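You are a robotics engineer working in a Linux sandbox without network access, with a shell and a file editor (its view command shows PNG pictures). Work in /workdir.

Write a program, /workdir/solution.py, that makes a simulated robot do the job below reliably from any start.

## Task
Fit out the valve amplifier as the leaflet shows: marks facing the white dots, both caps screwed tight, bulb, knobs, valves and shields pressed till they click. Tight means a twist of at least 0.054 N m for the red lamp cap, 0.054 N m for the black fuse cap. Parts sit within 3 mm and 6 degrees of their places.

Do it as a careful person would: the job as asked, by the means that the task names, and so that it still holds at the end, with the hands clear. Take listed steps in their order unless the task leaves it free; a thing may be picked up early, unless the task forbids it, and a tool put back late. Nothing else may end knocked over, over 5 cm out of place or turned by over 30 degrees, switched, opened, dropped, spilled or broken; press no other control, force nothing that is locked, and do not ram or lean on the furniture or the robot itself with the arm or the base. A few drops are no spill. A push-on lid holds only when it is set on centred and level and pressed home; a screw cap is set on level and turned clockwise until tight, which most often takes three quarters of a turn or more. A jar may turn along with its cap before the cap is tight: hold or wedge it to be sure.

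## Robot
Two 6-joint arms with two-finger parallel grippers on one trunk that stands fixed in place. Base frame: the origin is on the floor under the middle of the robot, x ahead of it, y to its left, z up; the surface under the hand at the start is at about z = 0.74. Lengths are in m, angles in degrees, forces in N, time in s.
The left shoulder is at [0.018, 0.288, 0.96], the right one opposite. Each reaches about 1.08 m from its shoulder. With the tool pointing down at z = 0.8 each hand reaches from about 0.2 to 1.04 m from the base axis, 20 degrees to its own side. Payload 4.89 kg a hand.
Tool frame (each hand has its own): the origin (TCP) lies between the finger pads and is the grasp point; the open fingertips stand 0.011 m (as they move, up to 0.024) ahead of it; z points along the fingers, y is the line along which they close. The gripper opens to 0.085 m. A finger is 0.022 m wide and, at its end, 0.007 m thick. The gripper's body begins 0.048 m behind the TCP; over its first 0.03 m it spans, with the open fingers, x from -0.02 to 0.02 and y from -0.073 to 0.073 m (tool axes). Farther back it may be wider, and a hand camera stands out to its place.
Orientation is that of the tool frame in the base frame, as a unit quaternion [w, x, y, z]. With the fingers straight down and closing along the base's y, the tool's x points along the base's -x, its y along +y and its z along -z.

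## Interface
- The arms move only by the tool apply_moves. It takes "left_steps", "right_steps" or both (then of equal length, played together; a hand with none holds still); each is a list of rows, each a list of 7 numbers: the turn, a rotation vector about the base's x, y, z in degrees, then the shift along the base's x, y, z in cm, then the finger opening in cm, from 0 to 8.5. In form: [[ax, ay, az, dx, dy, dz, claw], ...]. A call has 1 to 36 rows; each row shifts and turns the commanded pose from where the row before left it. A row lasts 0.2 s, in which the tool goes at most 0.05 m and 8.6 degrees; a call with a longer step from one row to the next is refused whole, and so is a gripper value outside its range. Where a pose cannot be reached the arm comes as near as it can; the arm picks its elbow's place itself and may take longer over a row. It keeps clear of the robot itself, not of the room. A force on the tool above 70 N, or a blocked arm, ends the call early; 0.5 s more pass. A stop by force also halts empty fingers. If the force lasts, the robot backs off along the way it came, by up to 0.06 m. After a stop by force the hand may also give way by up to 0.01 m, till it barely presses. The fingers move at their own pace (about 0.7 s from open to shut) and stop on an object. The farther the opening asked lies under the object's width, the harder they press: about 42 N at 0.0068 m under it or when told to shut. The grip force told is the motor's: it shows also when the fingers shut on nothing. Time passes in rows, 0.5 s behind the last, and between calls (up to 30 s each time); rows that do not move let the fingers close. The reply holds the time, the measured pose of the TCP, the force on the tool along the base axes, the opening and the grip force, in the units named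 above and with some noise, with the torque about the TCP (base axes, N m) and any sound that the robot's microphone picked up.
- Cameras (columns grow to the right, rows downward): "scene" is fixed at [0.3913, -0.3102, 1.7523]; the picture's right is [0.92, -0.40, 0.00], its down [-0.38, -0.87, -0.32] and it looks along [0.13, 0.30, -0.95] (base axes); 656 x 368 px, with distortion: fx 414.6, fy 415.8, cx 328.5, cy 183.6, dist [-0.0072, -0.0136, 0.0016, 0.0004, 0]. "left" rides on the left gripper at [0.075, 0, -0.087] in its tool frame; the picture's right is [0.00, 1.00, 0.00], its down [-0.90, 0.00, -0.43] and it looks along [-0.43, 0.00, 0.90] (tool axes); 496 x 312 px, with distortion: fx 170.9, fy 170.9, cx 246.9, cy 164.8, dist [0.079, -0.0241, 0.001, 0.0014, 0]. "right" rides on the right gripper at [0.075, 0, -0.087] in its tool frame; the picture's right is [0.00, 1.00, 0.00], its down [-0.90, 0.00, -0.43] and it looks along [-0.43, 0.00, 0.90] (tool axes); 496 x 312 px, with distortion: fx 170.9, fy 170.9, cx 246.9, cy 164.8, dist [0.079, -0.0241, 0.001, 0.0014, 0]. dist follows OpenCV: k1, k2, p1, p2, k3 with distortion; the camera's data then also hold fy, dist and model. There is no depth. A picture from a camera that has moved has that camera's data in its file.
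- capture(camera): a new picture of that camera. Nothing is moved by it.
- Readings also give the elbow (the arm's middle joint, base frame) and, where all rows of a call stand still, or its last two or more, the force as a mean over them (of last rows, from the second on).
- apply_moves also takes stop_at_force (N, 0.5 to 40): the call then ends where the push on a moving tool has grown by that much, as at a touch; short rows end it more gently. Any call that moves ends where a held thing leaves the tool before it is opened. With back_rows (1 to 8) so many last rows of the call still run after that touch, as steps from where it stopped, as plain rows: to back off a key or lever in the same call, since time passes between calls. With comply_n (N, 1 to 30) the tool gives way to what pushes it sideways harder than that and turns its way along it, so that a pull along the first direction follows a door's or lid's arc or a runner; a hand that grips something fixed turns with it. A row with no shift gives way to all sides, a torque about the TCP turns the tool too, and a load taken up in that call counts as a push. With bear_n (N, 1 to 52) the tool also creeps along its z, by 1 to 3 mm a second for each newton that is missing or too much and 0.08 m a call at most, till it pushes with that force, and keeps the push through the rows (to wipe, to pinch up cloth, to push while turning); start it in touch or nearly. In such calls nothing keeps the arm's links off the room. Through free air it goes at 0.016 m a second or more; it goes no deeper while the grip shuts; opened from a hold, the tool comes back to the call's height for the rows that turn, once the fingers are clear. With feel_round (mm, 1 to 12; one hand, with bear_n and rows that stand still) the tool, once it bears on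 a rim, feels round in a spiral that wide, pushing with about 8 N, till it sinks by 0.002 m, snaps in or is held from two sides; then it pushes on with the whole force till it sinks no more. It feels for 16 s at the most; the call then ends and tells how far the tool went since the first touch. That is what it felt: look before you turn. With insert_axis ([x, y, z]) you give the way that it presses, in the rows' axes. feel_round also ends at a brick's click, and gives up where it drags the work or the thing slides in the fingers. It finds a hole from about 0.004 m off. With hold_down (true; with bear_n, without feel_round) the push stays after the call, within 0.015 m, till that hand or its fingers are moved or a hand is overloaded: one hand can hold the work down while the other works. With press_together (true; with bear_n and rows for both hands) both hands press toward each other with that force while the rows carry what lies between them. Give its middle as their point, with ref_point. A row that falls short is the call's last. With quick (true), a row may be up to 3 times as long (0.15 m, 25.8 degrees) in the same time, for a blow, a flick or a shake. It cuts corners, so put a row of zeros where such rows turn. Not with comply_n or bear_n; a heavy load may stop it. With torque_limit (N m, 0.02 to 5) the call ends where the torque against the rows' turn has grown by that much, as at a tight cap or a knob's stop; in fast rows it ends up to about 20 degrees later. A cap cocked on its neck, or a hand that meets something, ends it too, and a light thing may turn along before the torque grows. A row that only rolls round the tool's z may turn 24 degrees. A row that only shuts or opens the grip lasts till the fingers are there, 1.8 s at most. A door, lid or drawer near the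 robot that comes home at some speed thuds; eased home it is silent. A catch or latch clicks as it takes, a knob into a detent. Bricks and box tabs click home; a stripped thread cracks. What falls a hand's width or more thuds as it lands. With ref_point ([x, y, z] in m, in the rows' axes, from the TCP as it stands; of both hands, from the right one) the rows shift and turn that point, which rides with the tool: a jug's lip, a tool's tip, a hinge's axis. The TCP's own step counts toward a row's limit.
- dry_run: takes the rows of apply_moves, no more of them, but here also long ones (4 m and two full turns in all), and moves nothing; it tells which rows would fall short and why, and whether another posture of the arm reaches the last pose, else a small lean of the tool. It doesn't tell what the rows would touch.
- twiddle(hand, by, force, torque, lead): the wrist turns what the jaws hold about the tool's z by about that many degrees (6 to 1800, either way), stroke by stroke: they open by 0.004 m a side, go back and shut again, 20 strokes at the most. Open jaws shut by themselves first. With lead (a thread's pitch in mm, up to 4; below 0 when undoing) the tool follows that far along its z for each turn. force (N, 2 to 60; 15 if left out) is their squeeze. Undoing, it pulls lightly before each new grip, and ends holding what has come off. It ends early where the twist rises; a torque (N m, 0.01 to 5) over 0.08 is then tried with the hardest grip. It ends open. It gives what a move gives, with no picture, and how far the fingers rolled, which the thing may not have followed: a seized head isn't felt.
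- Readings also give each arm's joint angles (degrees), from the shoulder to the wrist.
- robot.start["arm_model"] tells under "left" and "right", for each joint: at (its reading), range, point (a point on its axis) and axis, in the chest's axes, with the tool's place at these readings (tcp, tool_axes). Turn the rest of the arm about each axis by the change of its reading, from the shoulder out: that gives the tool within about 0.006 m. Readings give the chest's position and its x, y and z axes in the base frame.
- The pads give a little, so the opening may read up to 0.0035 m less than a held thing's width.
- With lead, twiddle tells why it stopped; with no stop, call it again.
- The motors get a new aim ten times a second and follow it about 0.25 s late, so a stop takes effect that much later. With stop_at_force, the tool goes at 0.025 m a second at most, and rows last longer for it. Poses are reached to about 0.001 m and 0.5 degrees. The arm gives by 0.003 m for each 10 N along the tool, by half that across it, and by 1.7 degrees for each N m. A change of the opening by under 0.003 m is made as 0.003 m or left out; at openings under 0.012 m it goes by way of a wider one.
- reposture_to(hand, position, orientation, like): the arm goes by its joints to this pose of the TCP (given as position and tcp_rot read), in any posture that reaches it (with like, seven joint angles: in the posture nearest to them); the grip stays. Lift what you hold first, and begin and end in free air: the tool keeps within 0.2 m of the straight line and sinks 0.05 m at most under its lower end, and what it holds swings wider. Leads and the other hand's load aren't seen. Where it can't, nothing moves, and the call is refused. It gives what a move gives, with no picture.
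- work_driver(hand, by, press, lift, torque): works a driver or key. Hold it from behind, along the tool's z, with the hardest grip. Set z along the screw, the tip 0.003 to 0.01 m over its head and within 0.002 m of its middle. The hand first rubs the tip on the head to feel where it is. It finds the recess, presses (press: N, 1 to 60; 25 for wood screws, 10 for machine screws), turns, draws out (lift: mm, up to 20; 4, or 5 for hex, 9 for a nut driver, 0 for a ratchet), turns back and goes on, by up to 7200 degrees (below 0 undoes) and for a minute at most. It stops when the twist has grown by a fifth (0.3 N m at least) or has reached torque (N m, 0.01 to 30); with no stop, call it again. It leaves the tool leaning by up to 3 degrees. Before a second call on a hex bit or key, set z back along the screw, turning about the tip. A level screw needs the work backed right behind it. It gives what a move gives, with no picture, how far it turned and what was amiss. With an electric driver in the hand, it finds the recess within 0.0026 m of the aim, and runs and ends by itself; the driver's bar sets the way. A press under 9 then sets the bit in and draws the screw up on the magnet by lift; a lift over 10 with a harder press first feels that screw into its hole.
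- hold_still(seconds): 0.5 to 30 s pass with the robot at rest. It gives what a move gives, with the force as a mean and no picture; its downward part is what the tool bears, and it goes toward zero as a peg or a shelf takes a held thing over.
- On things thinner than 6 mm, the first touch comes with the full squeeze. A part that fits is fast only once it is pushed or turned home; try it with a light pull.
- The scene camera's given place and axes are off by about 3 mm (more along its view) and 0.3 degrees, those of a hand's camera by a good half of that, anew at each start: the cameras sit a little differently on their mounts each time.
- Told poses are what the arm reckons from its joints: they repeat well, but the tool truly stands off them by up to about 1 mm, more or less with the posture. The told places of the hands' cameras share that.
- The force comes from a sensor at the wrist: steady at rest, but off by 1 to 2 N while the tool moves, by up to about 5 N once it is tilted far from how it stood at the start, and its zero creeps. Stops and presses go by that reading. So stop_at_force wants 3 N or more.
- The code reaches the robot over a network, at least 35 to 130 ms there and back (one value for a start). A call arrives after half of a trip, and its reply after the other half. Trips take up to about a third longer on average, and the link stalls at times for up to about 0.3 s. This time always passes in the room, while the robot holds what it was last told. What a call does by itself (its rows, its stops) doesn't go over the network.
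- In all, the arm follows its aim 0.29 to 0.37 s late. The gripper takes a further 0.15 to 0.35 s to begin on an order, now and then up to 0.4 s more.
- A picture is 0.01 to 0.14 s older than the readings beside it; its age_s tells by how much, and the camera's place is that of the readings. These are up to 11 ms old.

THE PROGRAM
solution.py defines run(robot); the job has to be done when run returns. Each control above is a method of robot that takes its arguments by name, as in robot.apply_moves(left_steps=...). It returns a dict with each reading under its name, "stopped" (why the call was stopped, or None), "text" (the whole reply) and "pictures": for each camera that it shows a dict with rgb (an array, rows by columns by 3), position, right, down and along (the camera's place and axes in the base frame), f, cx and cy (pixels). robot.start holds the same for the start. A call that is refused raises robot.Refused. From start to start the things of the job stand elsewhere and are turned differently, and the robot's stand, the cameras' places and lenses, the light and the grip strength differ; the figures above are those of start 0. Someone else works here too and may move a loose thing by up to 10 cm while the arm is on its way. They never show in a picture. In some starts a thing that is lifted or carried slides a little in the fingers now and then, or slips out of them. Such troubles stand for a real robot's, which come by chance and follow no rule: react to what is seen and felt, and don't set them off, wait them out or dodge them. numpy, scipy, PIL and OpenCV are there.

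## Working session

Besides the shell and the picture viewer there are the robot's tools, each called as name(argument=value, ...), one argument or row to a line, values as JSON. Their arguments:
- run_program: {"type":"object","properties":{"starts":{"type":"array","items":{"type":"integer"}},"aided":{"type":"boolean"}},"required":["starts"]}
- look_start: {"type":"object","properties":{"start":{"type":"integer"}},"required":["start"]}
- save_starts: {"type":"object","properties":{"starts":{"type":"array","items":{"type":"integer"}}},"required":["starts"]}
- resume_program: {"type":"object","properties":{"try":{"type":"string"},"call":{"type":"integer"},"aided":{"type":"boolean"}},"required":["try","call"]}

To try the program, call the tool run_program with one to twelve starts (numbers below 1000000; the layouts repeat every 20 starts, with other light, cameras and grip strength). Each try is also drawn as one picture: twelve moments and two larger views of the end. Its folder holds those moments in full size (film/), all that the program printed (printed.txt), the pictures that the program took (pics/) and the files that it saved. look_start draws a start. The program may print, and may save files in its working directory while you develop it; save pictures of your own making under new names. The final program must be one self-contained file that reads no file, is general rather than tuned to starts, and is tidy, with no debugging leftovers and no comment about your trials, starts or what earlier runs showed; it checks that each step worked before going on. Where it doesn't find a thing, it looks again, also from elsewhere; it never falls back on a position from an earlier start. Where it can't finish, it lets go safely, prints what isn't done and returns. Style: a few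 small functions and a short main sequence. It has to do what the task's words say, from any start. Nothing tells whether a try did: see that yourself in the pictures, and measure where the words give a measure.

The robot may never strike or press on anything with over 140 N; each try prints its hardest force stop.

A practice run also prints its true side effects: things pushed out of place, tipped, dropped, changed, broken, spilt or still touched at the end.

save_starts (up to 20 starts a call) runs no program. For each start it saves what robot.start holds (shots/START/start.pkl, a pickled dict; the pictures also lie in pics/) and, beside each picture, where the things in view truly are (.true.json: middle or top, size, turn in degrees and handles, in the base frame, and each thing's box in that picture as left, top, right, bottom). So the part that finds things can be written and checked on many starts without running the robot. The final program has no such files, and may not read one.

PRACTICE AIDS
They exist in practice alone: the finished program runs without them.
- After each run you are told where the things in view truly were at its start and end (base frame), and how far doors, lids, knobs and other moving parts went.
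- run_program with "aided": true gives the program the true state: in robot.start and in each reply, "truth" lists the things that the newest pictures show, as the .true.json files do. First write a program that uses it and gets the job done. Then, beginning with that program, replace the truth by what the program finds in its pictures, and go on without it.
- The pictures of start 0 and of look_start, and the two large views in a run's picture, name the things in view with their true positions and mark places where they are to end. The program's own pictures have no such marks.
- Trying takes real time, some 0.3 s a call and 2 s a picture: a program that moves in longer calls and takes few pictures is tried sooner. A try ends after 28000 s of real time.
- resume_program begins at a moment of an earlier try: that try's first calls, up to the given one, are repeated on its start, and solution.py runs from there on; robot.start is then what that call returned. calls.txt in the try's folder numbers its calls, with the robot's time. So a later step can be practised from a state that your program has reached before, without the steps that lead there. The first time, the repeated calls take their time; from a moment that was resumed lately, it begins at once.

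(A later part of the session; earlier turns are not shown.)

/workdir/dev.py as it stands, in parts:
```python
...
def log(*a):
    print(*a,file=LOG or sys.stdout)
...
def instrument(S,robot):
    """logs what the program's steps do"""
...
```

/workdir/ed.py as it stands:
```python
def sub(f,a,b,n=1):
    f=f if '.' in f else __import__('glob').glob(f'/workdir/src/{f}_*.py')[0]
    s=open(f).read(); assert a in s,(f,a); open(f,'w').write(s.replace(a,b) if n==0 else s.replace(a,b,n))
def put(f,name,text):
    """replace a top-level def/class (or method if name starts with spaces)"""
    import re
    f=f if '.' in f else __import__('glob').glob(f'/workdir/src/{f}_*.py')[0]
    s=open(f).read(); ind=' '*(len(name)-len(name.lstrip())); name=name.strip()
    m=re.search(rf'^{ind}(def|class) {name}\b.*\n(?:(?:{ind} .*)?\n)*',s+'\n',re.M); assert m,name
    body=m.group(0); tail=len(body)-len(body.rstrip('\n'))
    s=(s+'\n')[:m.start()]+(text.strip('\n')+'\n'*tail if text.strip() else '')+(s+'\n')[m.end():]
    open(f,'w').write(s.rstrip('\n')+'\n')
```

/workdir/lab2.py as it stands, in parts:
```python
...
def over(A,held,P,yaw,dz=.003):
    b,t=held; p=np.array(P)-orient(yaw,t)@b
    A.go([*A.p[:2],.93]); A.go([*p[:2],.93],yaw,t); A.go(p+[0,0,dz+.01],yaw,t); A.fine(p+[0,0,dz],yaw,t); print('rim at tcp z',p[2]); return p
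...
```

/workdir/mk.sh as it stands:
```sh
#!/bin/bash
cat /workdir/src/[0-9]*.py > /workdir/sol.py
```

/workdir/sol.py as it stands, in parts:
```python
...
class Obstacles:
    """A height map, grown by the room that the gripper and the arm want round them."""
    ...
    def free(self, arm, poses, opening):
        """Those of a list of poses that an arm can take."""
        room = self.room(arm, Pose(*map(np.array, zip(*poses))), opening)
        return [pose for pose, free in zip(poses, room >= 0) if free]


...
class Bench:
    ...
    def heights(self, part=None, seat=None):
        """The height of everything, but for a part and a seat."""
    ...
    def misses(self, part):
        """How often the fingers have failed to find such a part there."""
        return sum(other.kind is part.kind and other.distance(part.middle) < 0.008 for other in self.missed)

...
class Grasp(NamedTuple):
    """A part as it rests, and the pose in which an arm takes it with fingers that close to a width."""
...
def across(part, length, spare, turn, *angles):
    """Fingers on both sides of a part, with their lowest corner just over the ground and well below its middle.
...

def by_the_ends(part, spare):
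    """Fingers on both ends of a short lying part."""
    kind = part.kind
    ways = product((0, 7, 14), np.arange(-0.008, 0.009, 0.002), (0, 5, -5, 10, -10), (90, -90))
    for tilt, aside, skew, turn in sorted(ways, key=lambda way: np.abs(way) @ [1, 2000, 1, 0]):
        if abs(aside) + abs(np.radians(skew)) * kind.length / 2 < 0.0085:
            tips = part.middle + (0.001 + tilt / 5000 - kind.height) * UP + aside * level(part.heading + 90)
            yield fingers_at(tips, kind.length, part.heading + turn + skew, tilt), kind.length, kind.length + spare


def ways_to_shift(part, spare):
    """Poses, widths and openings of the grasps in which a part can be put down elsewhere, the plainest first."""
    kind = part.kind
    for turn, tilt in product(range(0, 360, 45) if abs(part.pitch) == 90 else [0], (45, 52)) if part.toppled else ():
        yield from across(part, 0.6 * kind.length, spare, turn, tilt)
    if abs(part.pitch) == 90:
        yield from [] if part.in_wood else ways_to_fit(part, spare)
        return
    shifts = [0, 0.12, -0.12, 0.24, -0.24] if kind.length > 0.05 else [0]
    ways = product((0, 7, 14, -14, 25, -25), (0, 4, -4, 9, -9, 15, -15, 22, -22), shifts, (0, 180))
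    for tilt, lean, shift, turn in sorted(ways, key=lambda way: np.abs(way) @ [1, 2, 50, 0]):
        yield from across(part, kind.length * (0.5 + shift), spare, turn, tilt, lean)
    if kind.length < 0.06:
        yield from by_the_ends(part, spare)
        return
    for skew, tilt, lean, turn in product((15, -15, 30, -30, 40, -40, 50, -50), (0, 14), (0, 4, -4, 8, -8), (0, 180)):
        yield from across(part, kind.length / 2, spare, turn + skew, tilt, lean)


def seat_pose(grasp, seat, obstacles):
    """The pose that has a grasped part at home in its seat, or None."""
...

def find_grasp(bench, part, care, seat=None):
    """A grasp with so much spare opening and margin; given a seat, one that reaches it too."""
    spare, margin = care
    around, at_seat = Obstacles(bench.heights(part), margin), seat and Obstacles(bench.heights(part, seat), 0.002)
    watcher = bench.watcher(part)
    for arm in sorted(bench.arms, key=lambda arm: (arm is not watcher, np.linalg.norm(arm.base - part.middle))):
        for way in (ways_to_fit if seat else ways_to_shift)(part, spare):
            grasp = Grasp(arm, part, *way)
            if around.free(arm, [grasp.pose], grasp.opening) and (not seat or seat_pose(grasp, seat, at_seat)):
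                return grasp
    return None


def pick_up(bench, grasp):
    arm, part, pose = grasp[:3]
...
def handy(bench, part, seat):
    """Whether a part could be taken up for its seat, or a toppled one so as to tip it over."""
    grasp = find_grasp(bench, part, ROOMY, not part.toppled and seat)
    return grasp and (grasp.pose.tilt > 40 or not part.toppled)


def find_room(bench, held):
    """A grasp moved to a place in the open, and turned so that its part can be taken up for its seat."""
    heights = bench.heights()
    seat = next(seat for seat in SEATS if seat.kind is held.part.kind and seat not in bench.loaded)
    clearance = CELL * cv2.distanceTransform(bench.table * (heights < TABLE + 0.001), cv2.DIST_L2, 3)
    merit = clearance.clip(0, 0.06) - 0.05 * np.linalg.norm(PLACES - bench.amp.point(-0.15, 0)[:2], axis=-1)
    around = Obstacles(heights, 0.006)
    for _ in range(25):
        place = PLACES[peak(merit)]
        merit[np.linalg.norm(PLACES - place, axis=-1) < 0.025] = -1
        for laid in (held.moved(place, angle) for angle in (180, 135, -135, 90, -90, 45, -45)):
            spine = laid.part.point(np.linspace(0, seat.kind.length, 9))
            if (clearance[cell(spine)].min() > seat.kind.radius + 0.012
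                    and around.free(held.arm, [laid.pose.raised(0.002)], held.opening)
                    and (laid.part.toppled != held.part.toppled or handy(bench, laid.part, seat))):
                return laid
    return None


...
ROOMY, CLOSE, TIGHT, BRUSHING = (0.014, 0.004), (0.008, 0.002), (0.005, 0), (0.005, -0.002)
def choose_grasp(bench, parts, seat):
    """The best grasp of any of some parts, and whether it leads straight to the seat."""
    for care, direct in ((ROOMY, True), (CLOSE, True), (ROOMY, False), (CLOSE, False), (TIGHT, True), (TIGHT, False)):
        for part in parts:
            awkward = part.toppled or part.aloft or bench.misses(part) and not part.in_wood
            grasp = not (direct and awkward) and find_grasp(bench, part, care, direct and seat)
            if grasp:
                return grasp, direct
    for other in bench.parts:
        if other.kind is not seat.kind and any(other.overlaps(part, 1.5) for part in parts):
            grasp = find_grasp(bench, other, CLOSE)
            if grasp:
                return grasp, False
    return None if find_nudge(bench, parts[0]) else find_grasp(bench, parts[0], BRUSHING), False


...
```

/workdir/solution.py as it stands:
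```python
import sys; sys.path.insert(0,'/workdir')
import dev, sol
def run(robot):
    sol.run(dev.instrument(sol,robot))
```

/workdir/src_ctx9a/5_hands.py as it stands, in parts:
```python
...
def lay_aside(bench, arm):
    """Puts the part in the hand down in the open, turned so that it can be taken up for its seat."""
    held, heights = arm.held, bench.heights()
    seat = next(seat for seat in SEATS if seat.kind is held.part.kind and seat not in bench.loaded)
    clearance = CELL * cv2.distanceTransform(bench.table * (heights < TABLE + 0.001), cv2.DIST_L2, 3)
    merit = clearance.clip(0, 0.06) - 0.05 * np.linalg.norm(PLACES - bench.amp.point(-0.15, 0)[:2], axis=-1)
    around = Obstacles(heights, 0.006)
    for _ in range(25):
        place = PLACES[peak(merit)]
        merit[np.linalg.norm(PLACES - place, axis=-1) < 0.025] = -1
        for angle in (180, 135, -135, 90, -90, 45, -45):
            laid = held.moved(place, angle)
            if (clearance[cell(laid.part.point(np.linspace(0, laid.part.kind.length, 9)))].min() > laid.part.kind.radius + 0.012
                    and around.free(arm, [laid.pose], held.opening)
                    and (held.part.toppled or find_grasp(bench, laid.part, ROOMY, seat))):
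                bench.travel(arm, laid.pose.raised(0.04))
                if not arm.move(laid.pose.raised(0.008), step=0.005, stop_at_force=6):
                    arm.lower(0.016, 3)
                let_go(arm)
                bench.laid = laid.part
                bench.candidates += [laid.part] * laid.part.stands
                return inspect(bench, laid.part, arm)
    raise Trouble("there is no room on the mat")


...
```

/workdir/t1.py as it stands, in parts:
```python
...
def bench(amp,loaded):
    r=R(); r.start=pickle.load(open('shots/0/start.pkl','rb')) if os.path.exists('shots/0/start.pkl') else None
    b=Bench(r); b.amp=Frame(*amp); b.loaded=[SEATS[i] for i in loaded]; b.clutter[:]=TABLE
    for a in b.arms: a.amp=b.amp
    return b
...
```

run_program(
  starts=[512,513,514,515,516,517,518,519,520,521,523,524],
  aided=true,
)

```text
start 512: the program ran to its end; ended at 2374 s after 1116 calls; force stops 0; side effects: none; picture: runs/055_start512/film.png
truly, at the start (base frame, m): mains fuse middle [0.572, -0.201, 0.761], turned -93.0 degrees; small valve middle [0.673, 0.429, 0.75], turned -150.0 degrees; valve shield middle [0.443, 0.031, 0.755], turned 88.0 degrees; small valve middle [0.725, 0.215, 0.75], turned -154.0 degrees; valve shield middle [0.771, -0.203, 0.755], turned -165.0 degrees; small valve middle [0.415, 0.257, 0.75], turned 44.0 degrees; valve shield middle [0.466, -0.099, 0.755], turned -175.0 degrees; power valve middle [0.708, 0.307, 0.756], turned 124.0 degrees; power valve middle [0.596, 0.465, 0.756], turned 1.0 degrees; rectifier valve middle [0.463, 0.378, 0.756], turned 29.0 degrees; cream amplifier knob middle [0.396, -0.067, 0.749], turned -170.0 degrees; black amplifier knob middle [0.448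, 0.089, 0.749], turned 9.0 degrees; black amplifier knob middle [0.375, -0.238, 0.749], turned -175.0 degrees; black amplifier knob middle [0.414, -0.145, 0.749], turned -27.0 degrees; cream amplifier knob middle [0.523, 0.398, 0.749], turned 33.0 degrees; pilot bulb middle [0.636, -0.128, 0.745], turned -37.0 degrees
truly, at the end (base frame, m): small valve middle [0.596, 0.092, 0.818], turned -145.0 degrees; valve shield middle [0.596, 0.184, 0.82], turned 177.0 degrees; small valve middle [0.596, 0.138, 0.818], turned -168.0 degrees; valve shield middle [0.596, 0.138, 0.82], turned 163.0 degrees; small valve middle [0.596, 0.184, 0.818], turned 179.0 degrees; valve shield middle [0.596, 0.092, 0.82], turned 165.0 degrees; power valve middle [0.597, 0.04, 0.833], turned -90.0 degrees; power valve middle [0.596, -0.011, 0.833], turned -90.0 degrees; rectifier valve middle [0.596, -0.064, 0.839], turned -90.0 degrees; cream amplifier knob middle [0.54, 0.018, 0.802], turned -90.0 degrees; black amplifier knob middle [0.54, 0.144, 0.802], turned -90.0 degrees; black amplifier knob middle [0.54, 0.06, 0.802], turned -91.0 degrees; black amplifier knob middle [0.54, 0.102, 0.802], turned -90.0 degrees; cream amplifier knob middle [0.54, 0.186, 0.802], turned -90.0 degrees; red lamp cap middle [0.54, -0.025, 0.81], turned 97.0 degrees; black fuse cap middle [0.54, -0.068, 0.815], turned 77.0 degrees
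Trouble: the arm was stopped on its way: stopped in row 8 (right hand): the held thing left the tool; the commanded pose is now the measured one
Trouble: no cream knob could be picked up
The amplifier is fitted out.

start 513: the program ran to its end; ended at 2056 s after 874 calls; force stops 0; side effects: none; picture: runs/055_start513/film.png
truly, at the start (base frame, m): small valve middle [0.606, 0.382, 0.75], turned -152.0 degrees; valve shield middle [0.736, -0.192, 0.755], turned -119.0 degrees; small valve middle [0.66, 0.407, 0.75], turned 15.0 degrees; valve shield middle [0.926, -0.24, 0.755], turned 152.0 degrees; small valve middle [0.539, 0.196, 0.75], turned 4.0 degrees; valve shield middle [0.657, -0.23, 0.755], turned 98.0 degrees; power valve middle [0.76, 0.27, 0.756], turned 138.0 degrees; power valve middle [0.516, 0.291, 0.756], turned 156.0 degrees; rectifier valve middle [0.474, -0.022, 0.756], turned 17.0 degrees; cream amplifier knob middle [0.488, 0.04, 0.749], turned 25.0 degrees; black amplifier knob middle [0.822, 0.187, 0.749], turned 11.0 degrees; black amplifier knob middle [0.561, -0.046, 0.749], turned -168.0 degrees; black amplifier knob middle [0.561, -0.185, 0.749], turned -149.0 degrees; cream amplifier knob middle [0.837, 0.061, 0.749], turned -17.0 degrees; pilot bulb middle [0.836, -0.054, 0.745], turned -168.0 degrees; red lamp cap middle [0.548, -0.131, 0.75], turned -62.0 degrees
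truly, at the end (base frame, m): small valve middle [0.696, 0.184, 0.818], turned 176.0 degrees; valve shield middle [0.696, 0.138, 0.82], turned 165.0 degrees; small valve middle [0.696, 0.138, 0.818], turned -178.0 degrees; valve shield middle [0.696, 0.092, 0.82], turned -167.0 degrees; small valve middle [0.696, 0.092, 0.818], turned -122.0 degrees; valve shield middle [0.696, 0.184, 0.82], turned -167.0 degrees; power valve middle [0.697, 0.04, 0.833], turned -89.0 degrees; power valve middle [0.696, -0.011, 0.833], turned -90.0 degrees; rectifier valve middle [0.696, -0.064, 0.839], turned -90.0 degrees; cream amplifier knob middle [0.64, 0.018, 0.802], turned -90.0 degrees; black amplifier knob middle [0.64, 0.06, 0.802], turned -90.0 degrees; black amplifier knob middle [0.64, 0.102, 0.802], turned -90.0 degrees; black amplifier knob middle [0.64, 0.144, 0.802], turned -91.0 degrees; cream amplifier knob middle [0.64, 0.186, 0.802], turned -90.0 degrees; red lamp cap middle [0.64, -0.025, 0.81], turned 93.0 degrees; black fuse cap middle [0.64, -0.068, 0.815], turned 94.0 degrees
truly, parts that move: brown flat box inner wall turns from 90 (shut) to 0 (open) degrees: -0 at the start, -0 to -0 on the way, -0 at the end
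The amplifier is fitted out.

start 514: the program ran to its end; ended at 2112 s after 905 calls; force stops 0; side effects: none; picture: runs/055_start514/film.png
truly, at the start (base frame, m): mains fuse middle [0.703, -0.225, 0.761], turned -105.0 degrees; small valve middle [0.75, 0.27, 0.75], turned 41.0 degrees; valve shield middle [0.544, -0.229, 0.755], turned 151.0 degrees; small valve middle [0.724, 0.332, 0.75], turned -78.0 degrees; valve shield middle [0.783, 0.025, 0.755], turned -168.0 degrees; small valve middle [0.456, 0.243, 0.75], turned 176.0 degrees; valve shield middle [0.796, -0.308, 0.755], turned 84.0 degrees; power valve middle [0.492, 0.122, 0.756], turned -102.0 degrees; power valve middle [0.683, 0.34, 0.756], turned -8.0 degrees; rectifier valve middle [0.779, 0.18, 0.756], turned 136.0 degrees; cream amplifier knob middle [0.626, -0.182, 0.749], turned -129.0 degrees; black amplifier knob middle [0.444, 0.16, 0.749], turned -163.0 degrees; black amplifier knob middle [0.448, -0.3, 0.749], turned -62.0 degrees; black amplifier knob middle [0.527, 0.336, 0.749], turned 167.0 degrees; cream amplifier knob middle [0.451, -0.165, 0.749], turned 77.0 degrees; pilot bulb middle [0.434, -0.214, 0.745], turned 156.0 degrees
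truly, at the end (base frame, m): small valve middle [0.646, 0.134, 0.818], turned -175.0 degrees; valve shield middle [0.646, 0.088, 0.82], turned -135.0 degrees; small valve middle [0.646, 0.042, 0.818], turned 119.0 degrees; valve shield middle [0.646, 0.042, 0.82], turned -44.0 degrees; small valve middle [0.646, 0.088, 0.818], turned -170.0 degrees; valve shield middle [0.646, 0.134, 0.819], turned 176.0 degrees; power valve middle [0.647, -0.061, 0.833], turned -88.0 degrees; power valve middle [0.646, -0.01, 0.833], turned -88.0 degrees; rectifier valve middle [0.646, -0.114, 0.838], turned -89.0 degrees; cream amplifier knob middle [0.59, 0.136, 0.802], turned -91.0 degrees; black amplifier knob middle [0.59, 0.094, 0.802], turned -90.0 degrees; black amplifier knob middle [0.59, 0.01, 0.802], turned -90.0 degrees; black amplifier knob middle [0.59, 0.052, 0.802], turned -90.0 degrees; cream amplifier knob middle [0.59, -0.032, 0.802], turned -89.0 degrees; red lamp cap middle [0.59, -0.075, 0.81], turned 92.0 degrees; black fuse cap middle [0.59, -0.118, 0.815], turned 82.0 degrees
Trouble: the fingers did not find the bulb
Trouble: the arm was stopped on its way: stopped in row 12 (right hand): the held thing left the tool; the commanded pose is now the measured one
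The amplifier is fitted out.

start 515: the program ran to its end; ended at 1843 s after 742 calls; force stops 0; side effects: none; picture: runs/055_start515/film.png
truly, at the start (base frame, m): mains fuse middle [0.678, -0.168, 0.761], turned -96.0 degrees; small valve middle [0.444, 0.29, 0.75], turned -135.0 degrees; valve shield middle [0.657, -0.107, 0.755], turned -71.0 degrees; small valve middle [0.541, 0.414, 0.75], turned -179.0 degrees; valve shield middle [0.412, 0.005, 0.755], turned 73.0 degrees; small valve middle [0.692, 0.436, 0.75], turned -171.0 degrees; valve shield middle [0.559, -0.108, 0.755], turned -42.0 degrees; power valve middle [0.62, 0.424, 0.755], turned -129.0 degrees; power valve middle [0.424, 0.353, 0.756], turned 122.0 degrees; rectifier valve middle [0.714, 0.312, 0.756], turned 31.0 degrees; cream amplifier knob middle [0.45, -0.144, 0.749], turned -101.0 degrees; black amplifier knob middle [0.433, 0.182, 0.749], turned 48.0 degrees; black amplifier knob middle [0.466, 0.125, 0.749], turned -123.0 degrees; black amplifier knob middle [0.442, 0.456, 0.749], turned -116.0 degrees; cream amplifier knob middle [0.408, -0.071, 0.749], turned 13.0 degrees; pilot bulb middle [0.821, -0.195, 0.745], turned -63.0 degrees
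truly, at the end (base frame, m): small valve middle [0.596, 0.234, 0.818], turned -170.0 degrees; valve shield middle [0.596, 0.188, 0.819], turned 179.0 degrees; small valve middle [0.596, 0.142, 0.818], turned 125.0 degrees; valve shield middle [0.596, 0.234, 0.819], turned 177.0 degrees; small valve middle [0.596, 0.188, 0.818], turned 126.0 degrees; valve shield middle [0.596, 0.142, 0.82], turned -177.0 degrees; power valve middle [0.596, 0.09, 0.833], turned -89.0 degrees; power valve middle [0.596, 0.039, 0.833], turned -90.0 degrees; rectifier valve middle [0.596, -0.014, 0.839], turned -91.0 degrees; cream amplifier knob middle [0.54, 0.236, 0.802], turned -89.0 degrees; black amplifier knob middle [0.54, 0.194, 0.802], turned -90.0 degrees; black amplifier knob middle [0.54, 0.152, 0.802], turned -90.0 degrees; black amplifier knob middle [0.54, 0.11, 0.802], turned -89.0 degrees; cream amplifier knob middle [0.54, 0.068, 0.802], turned -90.0 degrees; red lamp cap middle [0.54, 0.025, 0.81], turned 95.0 degrees; black fuse cap middle [0.54, -0.018, 0.815], turned 96.0 degrees
The amplifier is fitted out.

start 516: the program ran to its end; ended at 2113 s after 904 calls; force stops 0; side effects: none; picture: runs/055_start516/film.png
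truly, at the start (base frame, m): mains fuse middle [0.636, -0.391, 0.761], turned -62.0 degrees; small valve middle [0.42, 0.16, 0.75], turned 112.0 degrees; valve shield middle [0.529, -0.305, 0.755], turned -104.0 degrees; small valve middle [0.396, 0.061, 0.75], turned -85.0 degrees; valve shield middle [0.448, -0.143, 0.755], turned -96.0 degrees; small valve middle [0.453, 0.21, 0.75], turned -135.0 degrees; valve shield middle [0.746, -0.116, 0.755], turned -135.0 degrees; power valve middle [0.674, 0.231, 0.756], turned -109.0 degrees; power valve middle [0.716, 0.177, 0.756], turned 63.0 degrees; rectifier valve middle [0.724, -0.038, 0.756], turned 84.0 degrees; cream amplifier knob middle [0.674, -0.302, 0.749], turned 102.0 degrees; black amplifier knob middle [0.399, -0.066, 0.749], turned -92.0 degrees; black amplifier knob middle [0.461, -0.2, 0.749], turned -168.0 degrees; black amplifier knob middle [0.446, -0.01, 0.749], turned -115.0 degrees; cream amplifier knob middle [0.384, -0.29, 0.749], turned 164.0 degrees; pilot bulb middle [0.456, -0.268, 0.745], turned -171.0 degrees
truly, at the end (base frame, m): small valve middle [0.596, -0.058, 0.818], turned 167.0 degrees; valve shield middle [0.596, -0.058, 0.82], turned 166.0 degrees; small valve middle [0.596, 0.034, 0.818], turned -177.0 degrees; valve shield middle [0.596, 0.034, 0.82], turned -166.0 degrees; small valve middle [0.596, -0.012, 0.818], turned -168.0 degrees; valve shield middle [0.596, -0.012, 0.82], turned -167.0 degrees; power valve middle [0.596, -0.161, 0.833], turned -89.0 degrees; power valve middle [0.596, -0.11, 0.833], turned -89.0 degrees; rectifier valve middle [0.597, -0.214, 0.839], turned -89.0 degrees; cream amplifier knob middle [0.54, -0.132, 0.802], turned -90.0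 degrees; black amplifier knob middle [0.54, -0.006, 0.802], turned -91.0 degrees; black amplifier knob middle [0.54, -0.09, 0.802], turned -90.0 degrees; black amplifier knob middle [0.54, -0.048, 0.802], turned -90.0 degrees; cream amplifier knob middle [0.54, 0.036, 0.802], turned -91.0 degrees; red lamp cap middle [0.54, -0.175, 0.81], turned 93.0 degrees; black fuse cap middle [0.54, -0.218, 0.815], turned 92.0 degrees
The amplifier is fitted out.

start 517: the program ran to its end; ended at 2072 s after 858 calls; force stops 0; side effects: none; picture: runs/055_start517/film.png
truly, at the start (base frame, m): mains fuse middle [0.629, -0.145, 0.761], turned -85.0 degrees; small valve middle [0.764, 0.316, 0.75], turned -37.0 degrees; valve shield middle [0.436, -0.057, 0.755], turned 60.0 degrees; small valve middle [0.719, 0.126, 0.75], turned 91.0 degrees; valve shield middle [0.38, -0.221, 0.755], turned -147.0 degrees; small valve middle [0.555, 0.366, 0.751], turned 83.0 degrees; valve shield middle [0.535, -0.201, 0.755], turned 127.0 degrees; power valve middle [0.696, 0.364, 0.755], turned 104.0 degrees; power valve middle [0.747, 0.403, 0.756], turned -172.0 degrees; rectifier valve middle [0.44, 0.268, 0.756], turned 43.0 degrees; cream amplifier knob middle [0.737, -0.059, 0.749], turned -113.0 degrees; black amplifier knob middle [0.442, 0.114, 0.749], turned 29.0 degrees; black amplifier knob middle [0.376, -0.143, 0.749], turned 73.0 degrees; black amplifier knob middle [0.447, 0.328, 0.749], turned 30.0 degrees; cream amplifier knob middle [0.424, -0.146, 0.749], turned 2.0 degrees; pilot bulb middle [0.512, -0.117, 0.745], turned -87.0 degrees
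truly, at the end (base frame, m): small valve middle [0.596, 0.092, 0.818], turned 168.0 degrees; valve shield middle [0.596, 0.138, 0.82], turned 175.0 degrees; small valve middle [0.596, 0.184, 0.818], turned -145.0 degrees; valve shield middle [0.596, 0.092, 0.82], turned -169.0 degrees; small valve middle [0.596, 0.138, 0.818], turned 146.0 degrees; valve shield middle [0.596, 0.184, 0.819], turned -174.0 degrees; power valve middle [0.596, 0.04, 0.833], turned -90.0 degrees; power valve middle [0.596, -0.011, 0.833], turned -90.0 degrees; rectifier valve middle [0.596, -0.064, 0.839], turned -89.0 degrees; cream amplifier knob middle [0.54, 0.186, 0.802], turned -92.0 degrees; black amplifier knob middle [0.54, 0.102, 0.802], turned -91.0 degrees; black amplifier knob middle [0.54, 0.06, 0.802], turned -90.0 degrees; black amplifier knob middle [0.54, 0.144, 0.802], turned -90.0 degrees; cream amplifier knob middle [0.54, 0.018, 0.802], turned -90.0 degrees; red lamp cap middle [0.54, -0.025, 0.81], turned 93.0 degrees; black fuse cap middle [0.54, -0.068, 0.815], turned 92.0 degrees
The amplifier is fitted out.

start 518: the program ran to its end; ended at 2107 s after 892 calls; force stops 0; side effects: none; picture: runs/055_start518/film.png
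truly, at the start (base frame, m): mains fuse middle [0.623, -0.084, 0.761], turned -110.0 degrees; small valve middle [0.394, 0.317, 0.75], turned 73.0 degrees; valve shield middle [0.795, -0.143, 0.755], turned 102.0 degrees; small valve middle [0.448, 0.38, 0.75], turned 87.0 degrees; valve shield middle [0.739, -0.079, 0.755], turned 0.0 degrees; small valve middle [0.694, 0.405, 0.75], turned -165.0 degrees; valve shield middle [0.526, -0.138, 0.755], turned -100.0 degrees; power valve middle [0.431, 0.142, 0.755], turned -162.0 degrees; power valve middle [0.763, 0.336, 0.756], turned -164.0 degrees; rectifier valve middle [0.63, 0.437, 0.756], turned 11.0 degrees; cream amplifier knob middle [0.45, 0.3, 0.749], turned -133.0 degrees; black amplifier knob middle [0.415, 0.033, 0.749], turned 125.0 degrees; black amplifier knob middle [0.465, 0.024, 0.749], turned -16.0 degrees; black amplifier knob middle [0.472, -0.076, 0.749], turned -18.0 degrees; cream amplifier knob middle [0.436, -0.141, 0.749], turned -92.0 degrees; pilot bulb middle [0.436, -0.191, 0.745], turned -178.0 degrees
truly, at the end (base frame, m): small valve middle [0.596, 0.188, 0.818], turned 178.0 degrees; valve shield middle [0.596, 0.188, 0.82], turned 165.0 degrees; small valve middle [0.596, 0.234, 0.818], turned 179.0 degrees; valve shield middle [0.596, 0.142, 0.82], turned 165.0 degrees; small valve middle [0.596, 0.142, 0.818], turned 170.0 degrees; valve shield middle [0.596, 0.234, 0.82], turned -174.0 degrees; power valve middle [0.596, 0.09, 0.833], turned -90.0 degrees; power valve middle [0.596, 0.039, 0.833], turned -88.0 degrees; rectifier valve middle [0.596, -0.014, 0.839], turned -90.0 degrees; cream amplifier knob middle [0.54, 0.068, 0.802], turned -90.0 degrees; black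 amplifier knob middle [0.54, 0.194, 0.802], turned -89.0 degrees; black amplifier knob middle [0.54, 0.152, 0.802], turned -89.0 degrees; black amplifier knob middle [0.54, 0.11, 0.802], turned -90.0 degrees; cream amplifier knob middle [0.54, 0.236, 0.802], turned -90.0 degrees; red lamp cap middle [0.54, 0.025, 0.81], turned 91.0 degrees; black fuse cap middle [0.54, -0.018, 0.815], turned 130.0 degrees
The amplifier is fitted out.

start 519: the program ran to its end; ended at 1830 s after 751 calls; force stops 0; side effects: none; picture: runs/055_start519/film.png
truly, at the start (base frame, m): mains fuse middle [0.669, -0.26, 0.761], turned -65.0 degrees; small valve middle [0.683, 0.292, 0.75], turned 115.0 degrees; valve shield middle [0.509, -0.164, 0.755], turned 113.0 degrees; small valve middle [0.769, 0.188, 0.75], turned 106.0 degrees; valve shield middle [0.542, -0.334, 0.755], turned 129.0 degrees; small valve middle [0.755, 0.249, 0.75], turned 6.0 degrees; valve shield middle [0.467, -0.328, 0.755], turned 39.0 degrees; power valve middle [0.481, 0.269, 0.756], turned 21.0 degrees; power valve middle [0.791, 0.126, 0.756], turned -74.0 degrees; rectifier valve middle [0.437, -0.033, 0.756], turned 150.0 degrees; cream amplifier knob middle [0.498, 0.081, 0.749], turned 111.0 degrees; black amplifier knob middle [0.527, -0.048, 0.749], turned -98.0 degrees; black amplifier knob middle [0.789, 0.038, 0.749], turned 117.0 degrees; black amplifier knob middle [0.446, 0.052, 0.749], turned 169.0 degrees; cream amplifier knob middle [0.584, -0.263, 0.749], turned -152.0 degrees; pilot bulb middle [0.609, -0.334, 0.745], turned -102.0 degrees
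truly, at the end (base frame, m): small valve middle [0.646, 0.084, 0.818], turned 178.0 degrees; valve shield middle [0.646, -0.008, 0.82], turned -167.0 degrees; small valve middle [0.646, -0.008, 0.818], turned 147.0 degrees; valve shield middle [0.646, 0.038, 0.82], turned -164.0 degrees; small valve middle [0.646, 0.038, 0.818], turned -179.0 degrees; valve shield middle [0.646, 0.084, 0.82], turned -177.0 degrees; power valve middle [0.646, -0.111, 0.833], turned -90.0 degrees; power valve middle [0.646, -0.06, 0.833], turned -88.0 degrees; rectifier valve middle [0.646, -0.164, 0.839], turned -91.0 degrees; cream amplifier knob middle [0.59, 0.086, 0.802], turned -90.0 degrees; black amplifier knob middle [0.59, -0.04, 0.802], turned -90.0 degrees; black amplifier knob middle [0.59, 0.044, 0.802], turned -90.0 degrees; black amplifier knob middle [0.59, 0.002, 0.802], turned -90.0 degrees; cream amplifier knob middle [0.59, -0.082, 0.802], turned -90.0 degrees; red lamp cap middle [0.59, -0.125, 0.81], turned 94.0 degrees; black fuse cap middle [0.59, -0.168, 0.815], turned 94.0 degrees
The amplifier is fitted out.

start 520: the program ran to its end; ended at 2055 s after 860 calls; force stops 0; side effects: none; picture: runs/055_start520/film.png
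truly, at the start (base frame, m): mains fuse middle [0.547, -0.242, 0.761], turned -92.0 degrees; small valve middle [0.788, 0.139, 0.75], turned -149.0 degrees; valve shield middle [0.475, -0.303, 0.755], turned 75.0 degrees; small valve middle [0.708, 0.316, 0.75], turned 100.0 degrees; valve shield middle [0.686, -0.191, 0.755], turned 36.0 degrees; small valve middle [0.789, 0.214, 0.75], turned -21.0 degrees; valve shield middle [0.617, -0.321, 0.755], turned 116.0 degrees; power valve middle [0.507, 0.294, 0.755], turned -26.0 degrees; power valve middle [0.44, 0.018, 0.756], turned 106.0 degrees; rectifier valve middle [0.494, 0.195, 0.756], turned -141.0 degrees; cream amplifier knob middle [0.447, -0.078, 0.749], turned -25.0 degrees; black amplifier knob middle [0.646, 0.338, 0.749], turned -120.0 degrees; black amplifier knob middle [0.437, -0.235, 0.749], turned 157.0 degrees; black amplifier knob middle [0.44, 0.243, 0.749], turned 11.0 degrees; cream amplifier knob middle [0.502, -0.129, 0.749], turned -63.0 degrees; pilot bulb middle [0.567, -0.186, 0.745], turned 166.0 degrees
truly, at the end (base frame, m): small valve middle [0.646, 0.042, 0.818], turned 168.0 degrees; valve shield middle [0.646, 0.088, 0.82], turned -172.0 degrees; small valve middle [0.646, 0.134, 0.818], turned 178.0 degrees; valve shield middle [0.646, 0.042, 0.82], turned -166.0 degrees; small valve middle [0.646, 0.088, 0.818], turned 168.0 degrees; valve shield middle [0.646, 0.134, 0.82], turned 163.0 degrees; power valve middle [0.646, -0.01, 0.833], turned -90.0 degrees; power valve middle [0.646, -0.061, 0.832], turned -90.0 degrees; rectifier valve middle [0.646, -0.114, 0.839], turned -90.0 degrees; cream amplifier knob middle [0.59, -0.032, 0.802], turned -90.0 degrees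; black amplifier knob middle [0.59, 0.01, 0.802], turned -90.0 degrees; black amplifier knob middle [0.59, 0.094, 0.802], turned -89.0 degrees; black amplifier knob middle [0.59, 0.052, 0.802], turned -90.0 degrees; cream amplifier knob middle [0.59, 0.136, 0.802], turned -90.0 degrees; red lamp cap middle [0.59, -0.075, 0.81], turned 92.0 degrees; black fuse cap middle [0.59, -0.118, 0.815], turned 91.0 degrees
The amplifier is fitted out.

start 521: the program ran to its end; ended at 2101 s after 942 calls; force stops 0; side effects: none; picture: runs/055_start521/film.png
truly, at the start (base frame, m): mains fuse middle [0.519, -0.29, 0.761], turned -78.0 degrees; small valve middle [0.529, 0.201, 0.75], turned 105.0 degrees; valve shield middle [0.379, 0.001, 0.755], turned 168.0 degrees; small valve middle [0.737, -0.005, 0.75], turned -5.0 degrees; valve shield middle [0.397, -0.154, 0.755], turned 98.0 degrees; small valve middle [0.405, 0.163, 0.75], turned 117.0 degrees; valve shield middle [0.462, -0.159, 0.755], turned 140.0 degrees; power valve middle [0.658, 0.234, 0.756], turned 22.0 degrees; power valve middle [0.752, -0.154, 0.756], turned -9.0 degrees; rectifier valve middle [0.419, 0.082, 0.756], turned -4.0 degrees; cream amplifier knob middle [0.459, -0.338, 0.749], turned 126.0 degrees; black amplifier knob middle [0.761, 0.071, 0.749], turned -133.0 degrees; black amplifier knob middle [0.42, -0.096, 0.749], turned 69.0 degrees; black amplifier knob middle [0.448, -0.239, 0.749], turned -114.0 degrees; cream amplifier knob middle [0.462, 0.007, 0.749], turned 5.0 degrees; pilot bulb middle [0.728, -0.115, 0.745], turned -112.0 degrees
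truly, at the end (base frame, m): small valve middle [0.596, 0.034, 0.818], turned -125.0 degrees; valve shield middle [0.596, 0.034, 0.82], turned 165.0 degrees; small valve middle [0.596, -0.058, 0.818], turned 171.0 degrees; valve shield middle [0.596, -0.058, 0.82], turned 164.0 degrees; small valve middle [0.596, -0.012, 0.818], turned -168.0 degrees; valve shield middle [0.596, -0.012, 0.82], turned -165.0 degrees; power valve middle [0.596, -0.161, 0.833], turned -91.0 degrees; power valve middle [0.596, -0.11, 0.833], turned -90.0 degrees; rectifier valve middle [0.595, -0.214, 0.839], turned -89.0 degrees; cream amplifier knob middle [0.54, -0.132, 0.802], turned -90.0 degrees; black amplifier knob middle [0.54, -0.006, 0.802], turned -90.0 degrees; black amplifier knob middle [0.54, -0.09, 0.802], turned -90.0 degrees; black amplifier knob middle [0.54, -0.048, 0.802], turned -90.0 degrees; cream amplifier knob middle [0.54, 0.036, 0.802], turned -90.0 degrees; red lamp cap middle [0.54, -0.175, 0.81], turned 91.0 degrees; black fuse cap middle [0.54, -0.218, 0.815], turned 78.0 degrees
The amplifier is fitted out.

start 523: the program ran to its end; ended at 2008 s after 879 calls; force stops 0; side effects: none; picture: runs/055_start523/film.png
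truly, at the start (base frame, m): mains fuse middle [0.606, -0.229, 0.761], turned -109.0 degrees; small valve middle [0.445, -0.08, 0.75], turned -127.0 degrees; valve shield middle [0.498, -0.074, 0.755], turned -114.0 degrees; small valve middle [0.485, 0.27, 0.75], turned -6.0 degrees; valve shield middle [0.794, -0.009, 0.755], turned 154.0 degrees; small valve middle [0.682, 0.221, 0.778], turned -90.0 degrees; valve shield middle [0.656, -0.315, 0.755], turned -28.0 degrees; power valve middle [0.798, 0.121, 0.756], turned -85.0 degrees; power valve middle [0.741, 0.288, 0.756], turned 133.0 degrees; rectifier valve middle [0.745, 0.18, 0.756], turned -105.0 degrees; cream amplifier knob middle [0.559, -0.33, 0.749], turned -57.0 degrees; black amplifier knob middle [0.584, 0.293, 0.749], turned 119.0 degrees; black amplifier knob middle [0.547, -0.247, 0.749], turned -24.0 degrees; black amplifier knob middle [0.485, 0.142, 0.749], turned 69.0 degrees; cream amplifier knob middle [0.523, 0.087, 0.749], turned -84.0 degrees; pilot bulb middle [0.781, -0.179, 0.745], turned -5.0 degrees
truly, at the end (base frame, m): small valve middle [0.646, -0.008, 0.818], turned -177.0 degrees; valve shield middle [0.646, 0.038, 0.82], turned 164.0 degrees; small valve middle [0.646, 0.038, 0.818], turned -177.0 degrees; valve shield middle [0.646, -0.008, 0.82], turned -177.0 degrees; small valve middle [0.646, 0.084, 0.818], turned -113.0 degrees; valve shield middle [0.646, 0.084, 0.819], turned -172.0 degrees; power valve middle [0.646, -0.06, 0.833], turned -88.0 degrees; power valve middle [0.646, -0.111, 0.833], turned -90.0 degrees; rectifier valve middle [0.647, -0.164, 0.839], turned -88.0 degrees; cream amplifier knob middle [0.59, -0.082, 0.802], turned -90.0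 degrees; black amplifier knob middle [0.59, 0.044, 0.802], turned -90.0 degrees; black amplifier knob middle [0.59, -0.04, 0.802], turned -91.0 degrees; black amplifier knob middle [0.59, 0.002, 0.802], turned -90.0 degrees; cream amplifier knob middle [0.59, 0.086, 0.802], turned -90.0 degrees; red lamp cap middle [0.59, -0.125, 0.81], turned 92.0 degrees; black fuse cap middle [0.59, -0.168, 0.815], turned 89.0 degrees
Trouble: the fingers did not find the fuse cap
The amplifier is fitted out.

start 524: the program ran to its end; ended at 2122 s after 940 calls; force stops 0; side effects: none; picture: runs/055_start524/film.png
truly, at the start (base frame, m): small valve middle [0.756, 0.329, 0.75], turned 173.0 degrees; valve shield middle [0.555, -0.06, 0.755], turned -101.0 degrees; small valve middle [0.721, 0.349, 0.75], turned -116.0 degrees; valve shield middle [0.61, -0.239, 0.755], turned 155.0 degrees; small valve middle [0.79, 0.266, 0.75], turned 108.0 degrees; valve shield middle [0.83, -0.054, 0.755], turned -86.0 degrees; power valve middle [0.472, 0.015, 0.755], turned -59.0 degrees; power valve middle [0.525, 0.267, 0.756], turned -107.0 degrees; rectifier valve middle [0.504, 0.17, 0.756], turned -84.0 degrees; cream amplifier knob middle [0.508, -0.275, 0.749], turned 157.0 degrees; black amplifier knob middle [0.556, 0.028, 0.749], turned -29.0 degrees; black amplifier knob middle [0.849, 0.061, 0.749], turned -177.0 degrees; black amplifier knob middle [0.491, -0.18, 0.749], turned 137.0 degrees; cream amplifier knob middle [0.768, -0.261, 0.749], turned -123.0 degrees; pilot bulb middle [0.605, -0.335, 0.745], turned -38.0 degrees; red lamp cap middle [0.847, -0.112, 0.75], turned 79.0 degrees
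truly, at the end (base frame, m): small valve middle [0.696, 0.038, 0.818], turned -167.0 degrees; valve shield middle [0.696, 0.084, 0.82], turned 166.0 degrees; small valve middle [0.696, -0.008, 0.818], turned -174.0 degrees; valve shield middle [0.696, -0.008, 0.82], turned 165.0 degrees; small valve middle [0.696, 0.084, 0.818], turned 171.0 degrees; valve shield middle [0.696, 0.038, 0.82], turned 165.0 degrees; power valve middle [0.696, -0.111, 0.832], turned -89.0 degrees; power valve middle [0.696, -0.06, 0.833], turned -90.0 degrees; rectifier valve middle [0.696, -0.164, 0.838], turned -89.0 degrees; cream amplifier knob middle [0.64, 0.086, 0.802], turned -90.0 degrees; black amplifier knob middle [0.64, 0.002, 0.802], turned -90.0 degrees; black amplifier knob middle [0.64, 0.044, 0.802], turned -90.0 degrees; black amplifier knob middle [0.64, -0.04, 0.802], turned -90.0 degrees; cream amplifier knob middle [0.64, -0.082, 0.802], turned -90.0 degrees; red lamp cap middle [0.64, -0.125, 0.81], turned 93.0 degrees; black fuse cap middle [0.64, -0.168, 0.815], turned 69.0 degrees
The amplifier is fitted out.
```

```bash
cd /workdir; grep -v '^  #' runs/055_start512/log.txt | grep -A70 "left the tool" | cut -c1-175 | head -80
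```

```text
SAYS Trouble: the arm was stopped on its way: stopped in row 8 (right hand): the held thing left the tool; the commanded pose is now the measured one call 253
INSPECT 13 cream knob [ 0.432 -0.003] h0 fit1.00 -> 
STAYS 14 True [0.1 0.3 0.3 0.3 0.2 0.1 0.2 0.2]
INSPECT 15 cream knob [0.525 0.398] h351 fit0.83 -> cream knob [0.524 0.398] h123 fit0.87 err[1. 0.] yaw33.0 markerr -0
PICK left cream knob [0.524 0.398] h123 fit0.87 yaw10 tilt8 open33.3
HELD cream knob 18.5 [-1.3  0.  31.3]
SET cream knob l in6.3 touch[-0.  -0.3  2.6]T(0,0,3,1) bear10[ 0.2 -0.4  1. ]T(0,0,1,1)
PRESS cream knob bear15 [ 0.1 -0.4  0.9]  T(0,0,1,0)
PRESS cream knob bear22 [-0.3 -0.2 -1.8] * T(0,0,0,0)
MARK 16 -0.5 0.0
DONE cream knob
FIT 5 cream knob call 281 t 762.7
STAYS 17 True [0.2 0.3 0.3 0.3 0.2 1.2 0.3 0.2]
INSPECT 18 cream knob [ 0.459 -0.026] h351 fit0.77 -> cream knob [ 0.459 -0.026] h-67 fit0.77 PITCH-9 err[-0.1 -1.3] yaw19.0 markerr -176
PICK right cream knob [ 0.459 -0.026] h-67 fit0.77 PITCH-9 yaw113 tilt7 open39.4
HELD cream knob 24.1 [-8.4 -0.2 17.1]
LAY cream knob
INSPECT 19 cream knob [0.426 0.152] h-135 fit1.00 PITCH-9 -> cream knob [0.428 0.151] h-135 fit0.75 PITCH-9 err[ 0.2 -0.8] yaw-48.0 markerr -177
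PICK right cream knob [0.428 0.151] h-135 fit0.75 PITCH-9 yaw45 tilt0 open39.4
HELD cream knob 24.1 [-8.6 -0.  12.1]
LAY cream knob
INSPECT 20 cream knob [0.424 0.158] h-135 fit1.00 PITCH-9 -> cream knob [0.426 0.158] h-133 fit0.75 PITCH-9 err[ 0.5 -1.1] yaw-49.0 markerr -174
PICK right cream knob [0.426 0.158] h-133 fit0.75 PITCH-9 yaw47 tilt0 open39.4
HELD cream knob 24.1 [-9.3  0.  13.1]
LAY cream knob
INSPECT 21 cream knob [0.426 0.16 ] h-135 fit1.00 PITCH-9 -> cream knob [0.426 0.159] h-137 fit0.75 PITCH-9 err[-0.  -0.8] yaw-50.0 markerr -177
PICK right cream knob [0.426 0.159] h-137 fit0.75 PITCH-9 yaw43 tilt0 open39.4
HELD cream knob 24.1 [-8.9  0.  11.7]
LAY cream knob
INSPECT 22 cream knob [0.426 0.16 ] h-135 fit1.00 PITCH-9 -> cream knob [0.427 0.16 ] h-135 fit0.74 PITCH-9 err[ 0.6 -1.2] yaw-49.0 markerr -176
PICK right cream knob [0.427 0.16 ] h-135 fit0.74 PITCH-9 yaw45 tilt0 open39.4
HELD cream knob 24.1 [-8.9 -0.  12.2]
LAY cream knob
INSPECT 23 cream knob [0.426 0.16 ] h-135 fit1.00 PITCH-9 -> cream knob [0.426 0.159] h-135 fit0.75 PITCH-9 err[ 0.2 -0.5] yaw-50.0 markerr -175
PICK right cream knob [0.426 0.159] h-135 fit0.75 PITCH-9 yaw45 tilt0 open39.4
HELD cream knob 24.1 [-9.1 -0.  13. ]
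LAY cream knob
INSPECT 24 cream knob [0.426 0.16 ] h-135 fit1.00 PITCH-9 -> cream knob [0.427 0.16 ] h-137 fit0.75 PITCH-9 err[-0.3 -0.9] yaw-50.0 markerr -177
PICK right cream knob [0.427 0.16 ] h-137 fit0.75 PITCH-9 yaw43 tilt0 open39.4
HELD cream knob 24.1 [-8.8 -0.  12.3]
LAY cream knob
INSPECT 25 cream knob [0.426 0.16 ] h-135 fit1.00 PITCH-9 -> cream knob [0.426 0.16 ] h-135 fit0.74 PITCH-9 err[-0.3 -1.1] yaw-49.0 markerr -176
PICK right cream knob [0.426 0.16 ] h-135 fit0.74 PITCH-9 yaw45 tilt0 open39.4
HELD cream knob 24.1 [-9.  -0.  12.5]
LAY cream knob
INSPECT 26 cream knob [0.426 0.16 ] h-135 fit1.00 PITCH-9 -> cream knob [0.426 0.16 ] h-137 fit0.75 PITCH-9 err[ 0.1 -0.9] yaw-50.0 markerr -177
PICK right cream knob [0.426 0.16 ] h-137 fit0.75 PITCH-9 yaw43 tilt0 open39.4
HELD cream knob 24.1 [-9.2 -0.  12.8]
LAY cream knob
INSPECT 27 cream knob [0.426 0.16 ] h-135 fit1.00 PITCH-9 -> cream knob [0.426 0.159] h-135 fit0.74 PITCH-9 err[ 0.1 -1.7] yaw-48.0 markerr -177
PICK right cream knob [0.426 0.159] h-135 fit0.74 PITCH-9 yaw45 tilt0 open39.4
HELD cream knob 24.1 [-8.8  0.  12.2]
LAY cream knob
INSPECT 28 cream knob [0.426 0.16 ] h-135 fit1.00 PITCH-9 -> cream knob [0.426 0.16 ] h-135 fit0.74 PITCH-9 err[ 0.3 -1.5] yaw-49.0 markerr -176
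PICK right cream knob [0.426 0.16 ] h-135 fit0.74 PITCH-9 yaw45 tilt0 open39.4
HELD cream knob 24.1 [-8.7  0.  12.6]
LAY cream knob
INSPECT 29 cream knob [0.426 0.16 ] h-135 fit1.00 PITCH-9 -> cream knob [0.426 0.16 ] h-135 fit0.75 PITCH-9 err[-0.5 -0.9] yaw-49.0 markerr -176
PICK right cream knob [0.426 0.16 ] h-135 fit0.75 PITCH-9 yaw45 tilt0 open39.4
HELD cream knob 24.1 [-9.1  0.  12.1]
LAY cream knob
INSPECT 30 cream knob [0.426 0.16 ] h-135 fit1.00 PITCH-9 -> cream knob [0.426 0.16 ] h-135 fit0.75 PITCH-9 err[-0.5 -0.8] yaw-49.0 markerr -176
PICK right cream knob [0.426 0.16 ] h-135 fit0.75 PITCH-9 yaw45 tilt0 open39.4
HELD cream knob 24.1 [-9.  -0.  11.7]
LAY cream knob
INSPECT 31 cream knob [0.426 0.16 ] h-135 fit1.00 PITCH-9 -> cream knob [0.427 0.16 ] h-135 fit0.76 PITCH-9 err[-0.4 -1.3] yaw-49.0 markerr -176
PICK right cream knob [0.427 0.16 ] h-135 fit0.76 PITCH-9 yaw45 tilt0 open39.4
HELD cream knob 24.1 [-9.  -0.  12.8]
LAY cream knob
INSPECT 32 cream knob [0.426 0.16 ] h-135 fit1.00 PITCH-9 -> cream knob [0.427 0.16 ] h-135 fit0.76 PITCH-9 err[ 0. -1.] yaw-49.0 markerr -176
PICK right cream knob [0.427 0.16 ] h-135 fit0.76 PITCH-9 yaw45 tilt0 open39.4
```

```bash
cd /workdir && python - <<'E'
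from ed import *
sub('5','''    for turn, tilt in product(range(0, 360, 45) if abs(part.pitch) == 90 else [0], (45, 52)) if part.toppled else ():
        yield from across(part, 0.6 * kind.length, spare, turn, tilt)
''','')
sub('5','''def by_the_ends(part, spare):''','''def ways_to_tip(part, spare):
    """Poses, widths and openings of the grasps in which a toppled part can be tipped over."""
    for turn, tilt in product(range(0, 360, 45) if abs(part.pitch) == 90 else [0], (45, 52)):
        yield from across(part, 0.6 * part.kind.length, spare, turn, tilt)


def by_the_ends(part, spare):''')
put('5','find_grasp','''
def find_grasp(bench, part, care, seat=None):
    """A grasp with so much spare opening and margin. Given a seat, one that reaches it, or tips a toppled part."""
    spare, margin = care
    around, at_seat = Obstacles(bench.heights(part), margin), seat and Obstacles(bench.heights(part, seat), 0.002)
    ways = ways_to_shift if not seat else ways_to_tip if part.toppled else ways_to_fit
    watcher = bench.watcher(part)
    for arm in sorted(bench.arms, key=lambda arm: (arm is not watcher, np.linalg.norm(arm.base - part.middle))):
        for grasp in (Grasp(arm, part, *way) for way in ways(part, spare)):
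            if (around.free(arm, [grasp.pose], grasp.opening)
                    and (ways is not ways_to_fit or seat_pose(grasp, seat, at_seat))):
                return grasp
    return None
''')
put('5','handy','')
sub('5',"or handy(bench, laid.part, seat))):","or find_grasp(bench, laid.part, ROOMY, seat))):")
sub('5','''            awkward = part.toppled or part.aloft or bench.misses(part) and not part.in_wood
            grasp = not (direct and awkward) and find_grasp(bench, part, care, direct and seat)
            if grasp:
                return grasp, direct
''','''            awkward = not part.toppled and not part.in_wood and (part.aloft or bench.misses(part))
            grasp = not (direct and awkward) and find_grasp(bench, part, care, direct and seat)
            if grasp:
                return grasp, direct and not part.toppled
''')
E
./mk.sh; grep -n "def let_go" -A10 sol.py; grep -n "handy" *.py src/*.py | grep -v sol_v; cat res_exp.py; cat drops.py | head -20
```

```text
1181:def let_go(arm, rise=0.04):
1182-    arm.grip(arm.width + 0.008)
1183-    arm.held = None
1184-    arm.move(arm.pose.raised(rise), step=0.015)
1185-
1186-
1187-def find_room(bench, held):
1188-    """A grasp moved to a place in the open, and turned so that its part can be taken up for its seat."""
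1189-    heights = bench.heights()
1190-    seat = next(seat for seat in SEATS if seat.kind is held.part.kind and seat not in bench.loaded)
1191-    clearance = CELL * cv2.distanceTransform(bench.table * (heights < TABLE + 0.001), cv2.DIST_L2, 3)
import sys; sys.path.insert(0,'/workdir')
import dev, sol, numpy as np
from sol import *
CASES=TABLE_OF_CASES
def run(robot):
    t=robot.start['time']; n=CASES[min(CASES,key=lambda x:abs(x-t))]
    spy=dev.instrument(sol,robot); S=sol
    pics={s:robot.capture(camera=s) for s in ('left','right')}
    spy.start={**robot.hold_still(seconds=.5),'pictures':{s:pics[s]['pictures'][s] for s in pics}}
    b=Bench(spy); b.loaded=SEATS[:n]; b.dropped=[SEATS[n].kind]; S.get_ready(b)
    print(n,S.see_to(b,SEATS[n])); S.stand_clear(b)
import glob,re,sys,numpy as np,ast
for f in sorted(glob.glob(f'runs/{sys.argv[1]}_start*/log.txt')):
    L=[l for l in open(f).read().split('\n') if l[:3]!='  #']
    amp=np.array(re.search(r'CAL right \[(.*?)\]',' '.join(L))[1].split(),float)[:2]
    for i,l in enumerate(L):
        if l.startswith('DROP'):
            m=re.match(r'DROP (.*) row (\S+) (\[.*?\])',l); p=np.array(ast.literal_eval(m[3])); end=next(k for k in range(i,len(L)) if L[k][:4] in('DONE','FAIL'))
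            seen=[x for k in range(i,end) if L[k][:6]=='LANDED' for x in ast.literal_eval(L[k][7:])]
            seat=lambda c,t:c[2]>.8 and t<3 and min(abs(c[0]-amp[0]),abs(c[0]-amp[0]+.056))<.002
            seen=[x for x in seen if not seat(*x)]
            c=min(seen,key=lambda x:np.hypot(*(x[0]-p)[:2]),default=None); mm=lambda a:np.rint(1e3*np.array(a)).astype(int)
            print(f[14:16],f'{m[1]:11s} {m[2]:6s}',mm(p-[*amp,.74]),'->',*([mm(np.array(c[0])-[*amp,.74]),'tilt',c[1]] if c else ['?']),L[end][:4],'thud'*('thud' in l))
```

```bash
cd /workdir && cat > drop_exp.py <<'E'
import sys; sys.path.insert(0,'/workdir')
import dev, sol
dev.DROP=.25
def run(robot):
    spy=dev.instrument(sol,robot); sol.print=lambda *a:dev.log('SAYS',*a,'call',spy.n)
    sol.run(spy)
E
grep -n "SAYS" dev.py | cut -c1-200; cp drop_exp.py solution.py
```

```text
106:        log('SAYS',*a,'call',spy.n)
```

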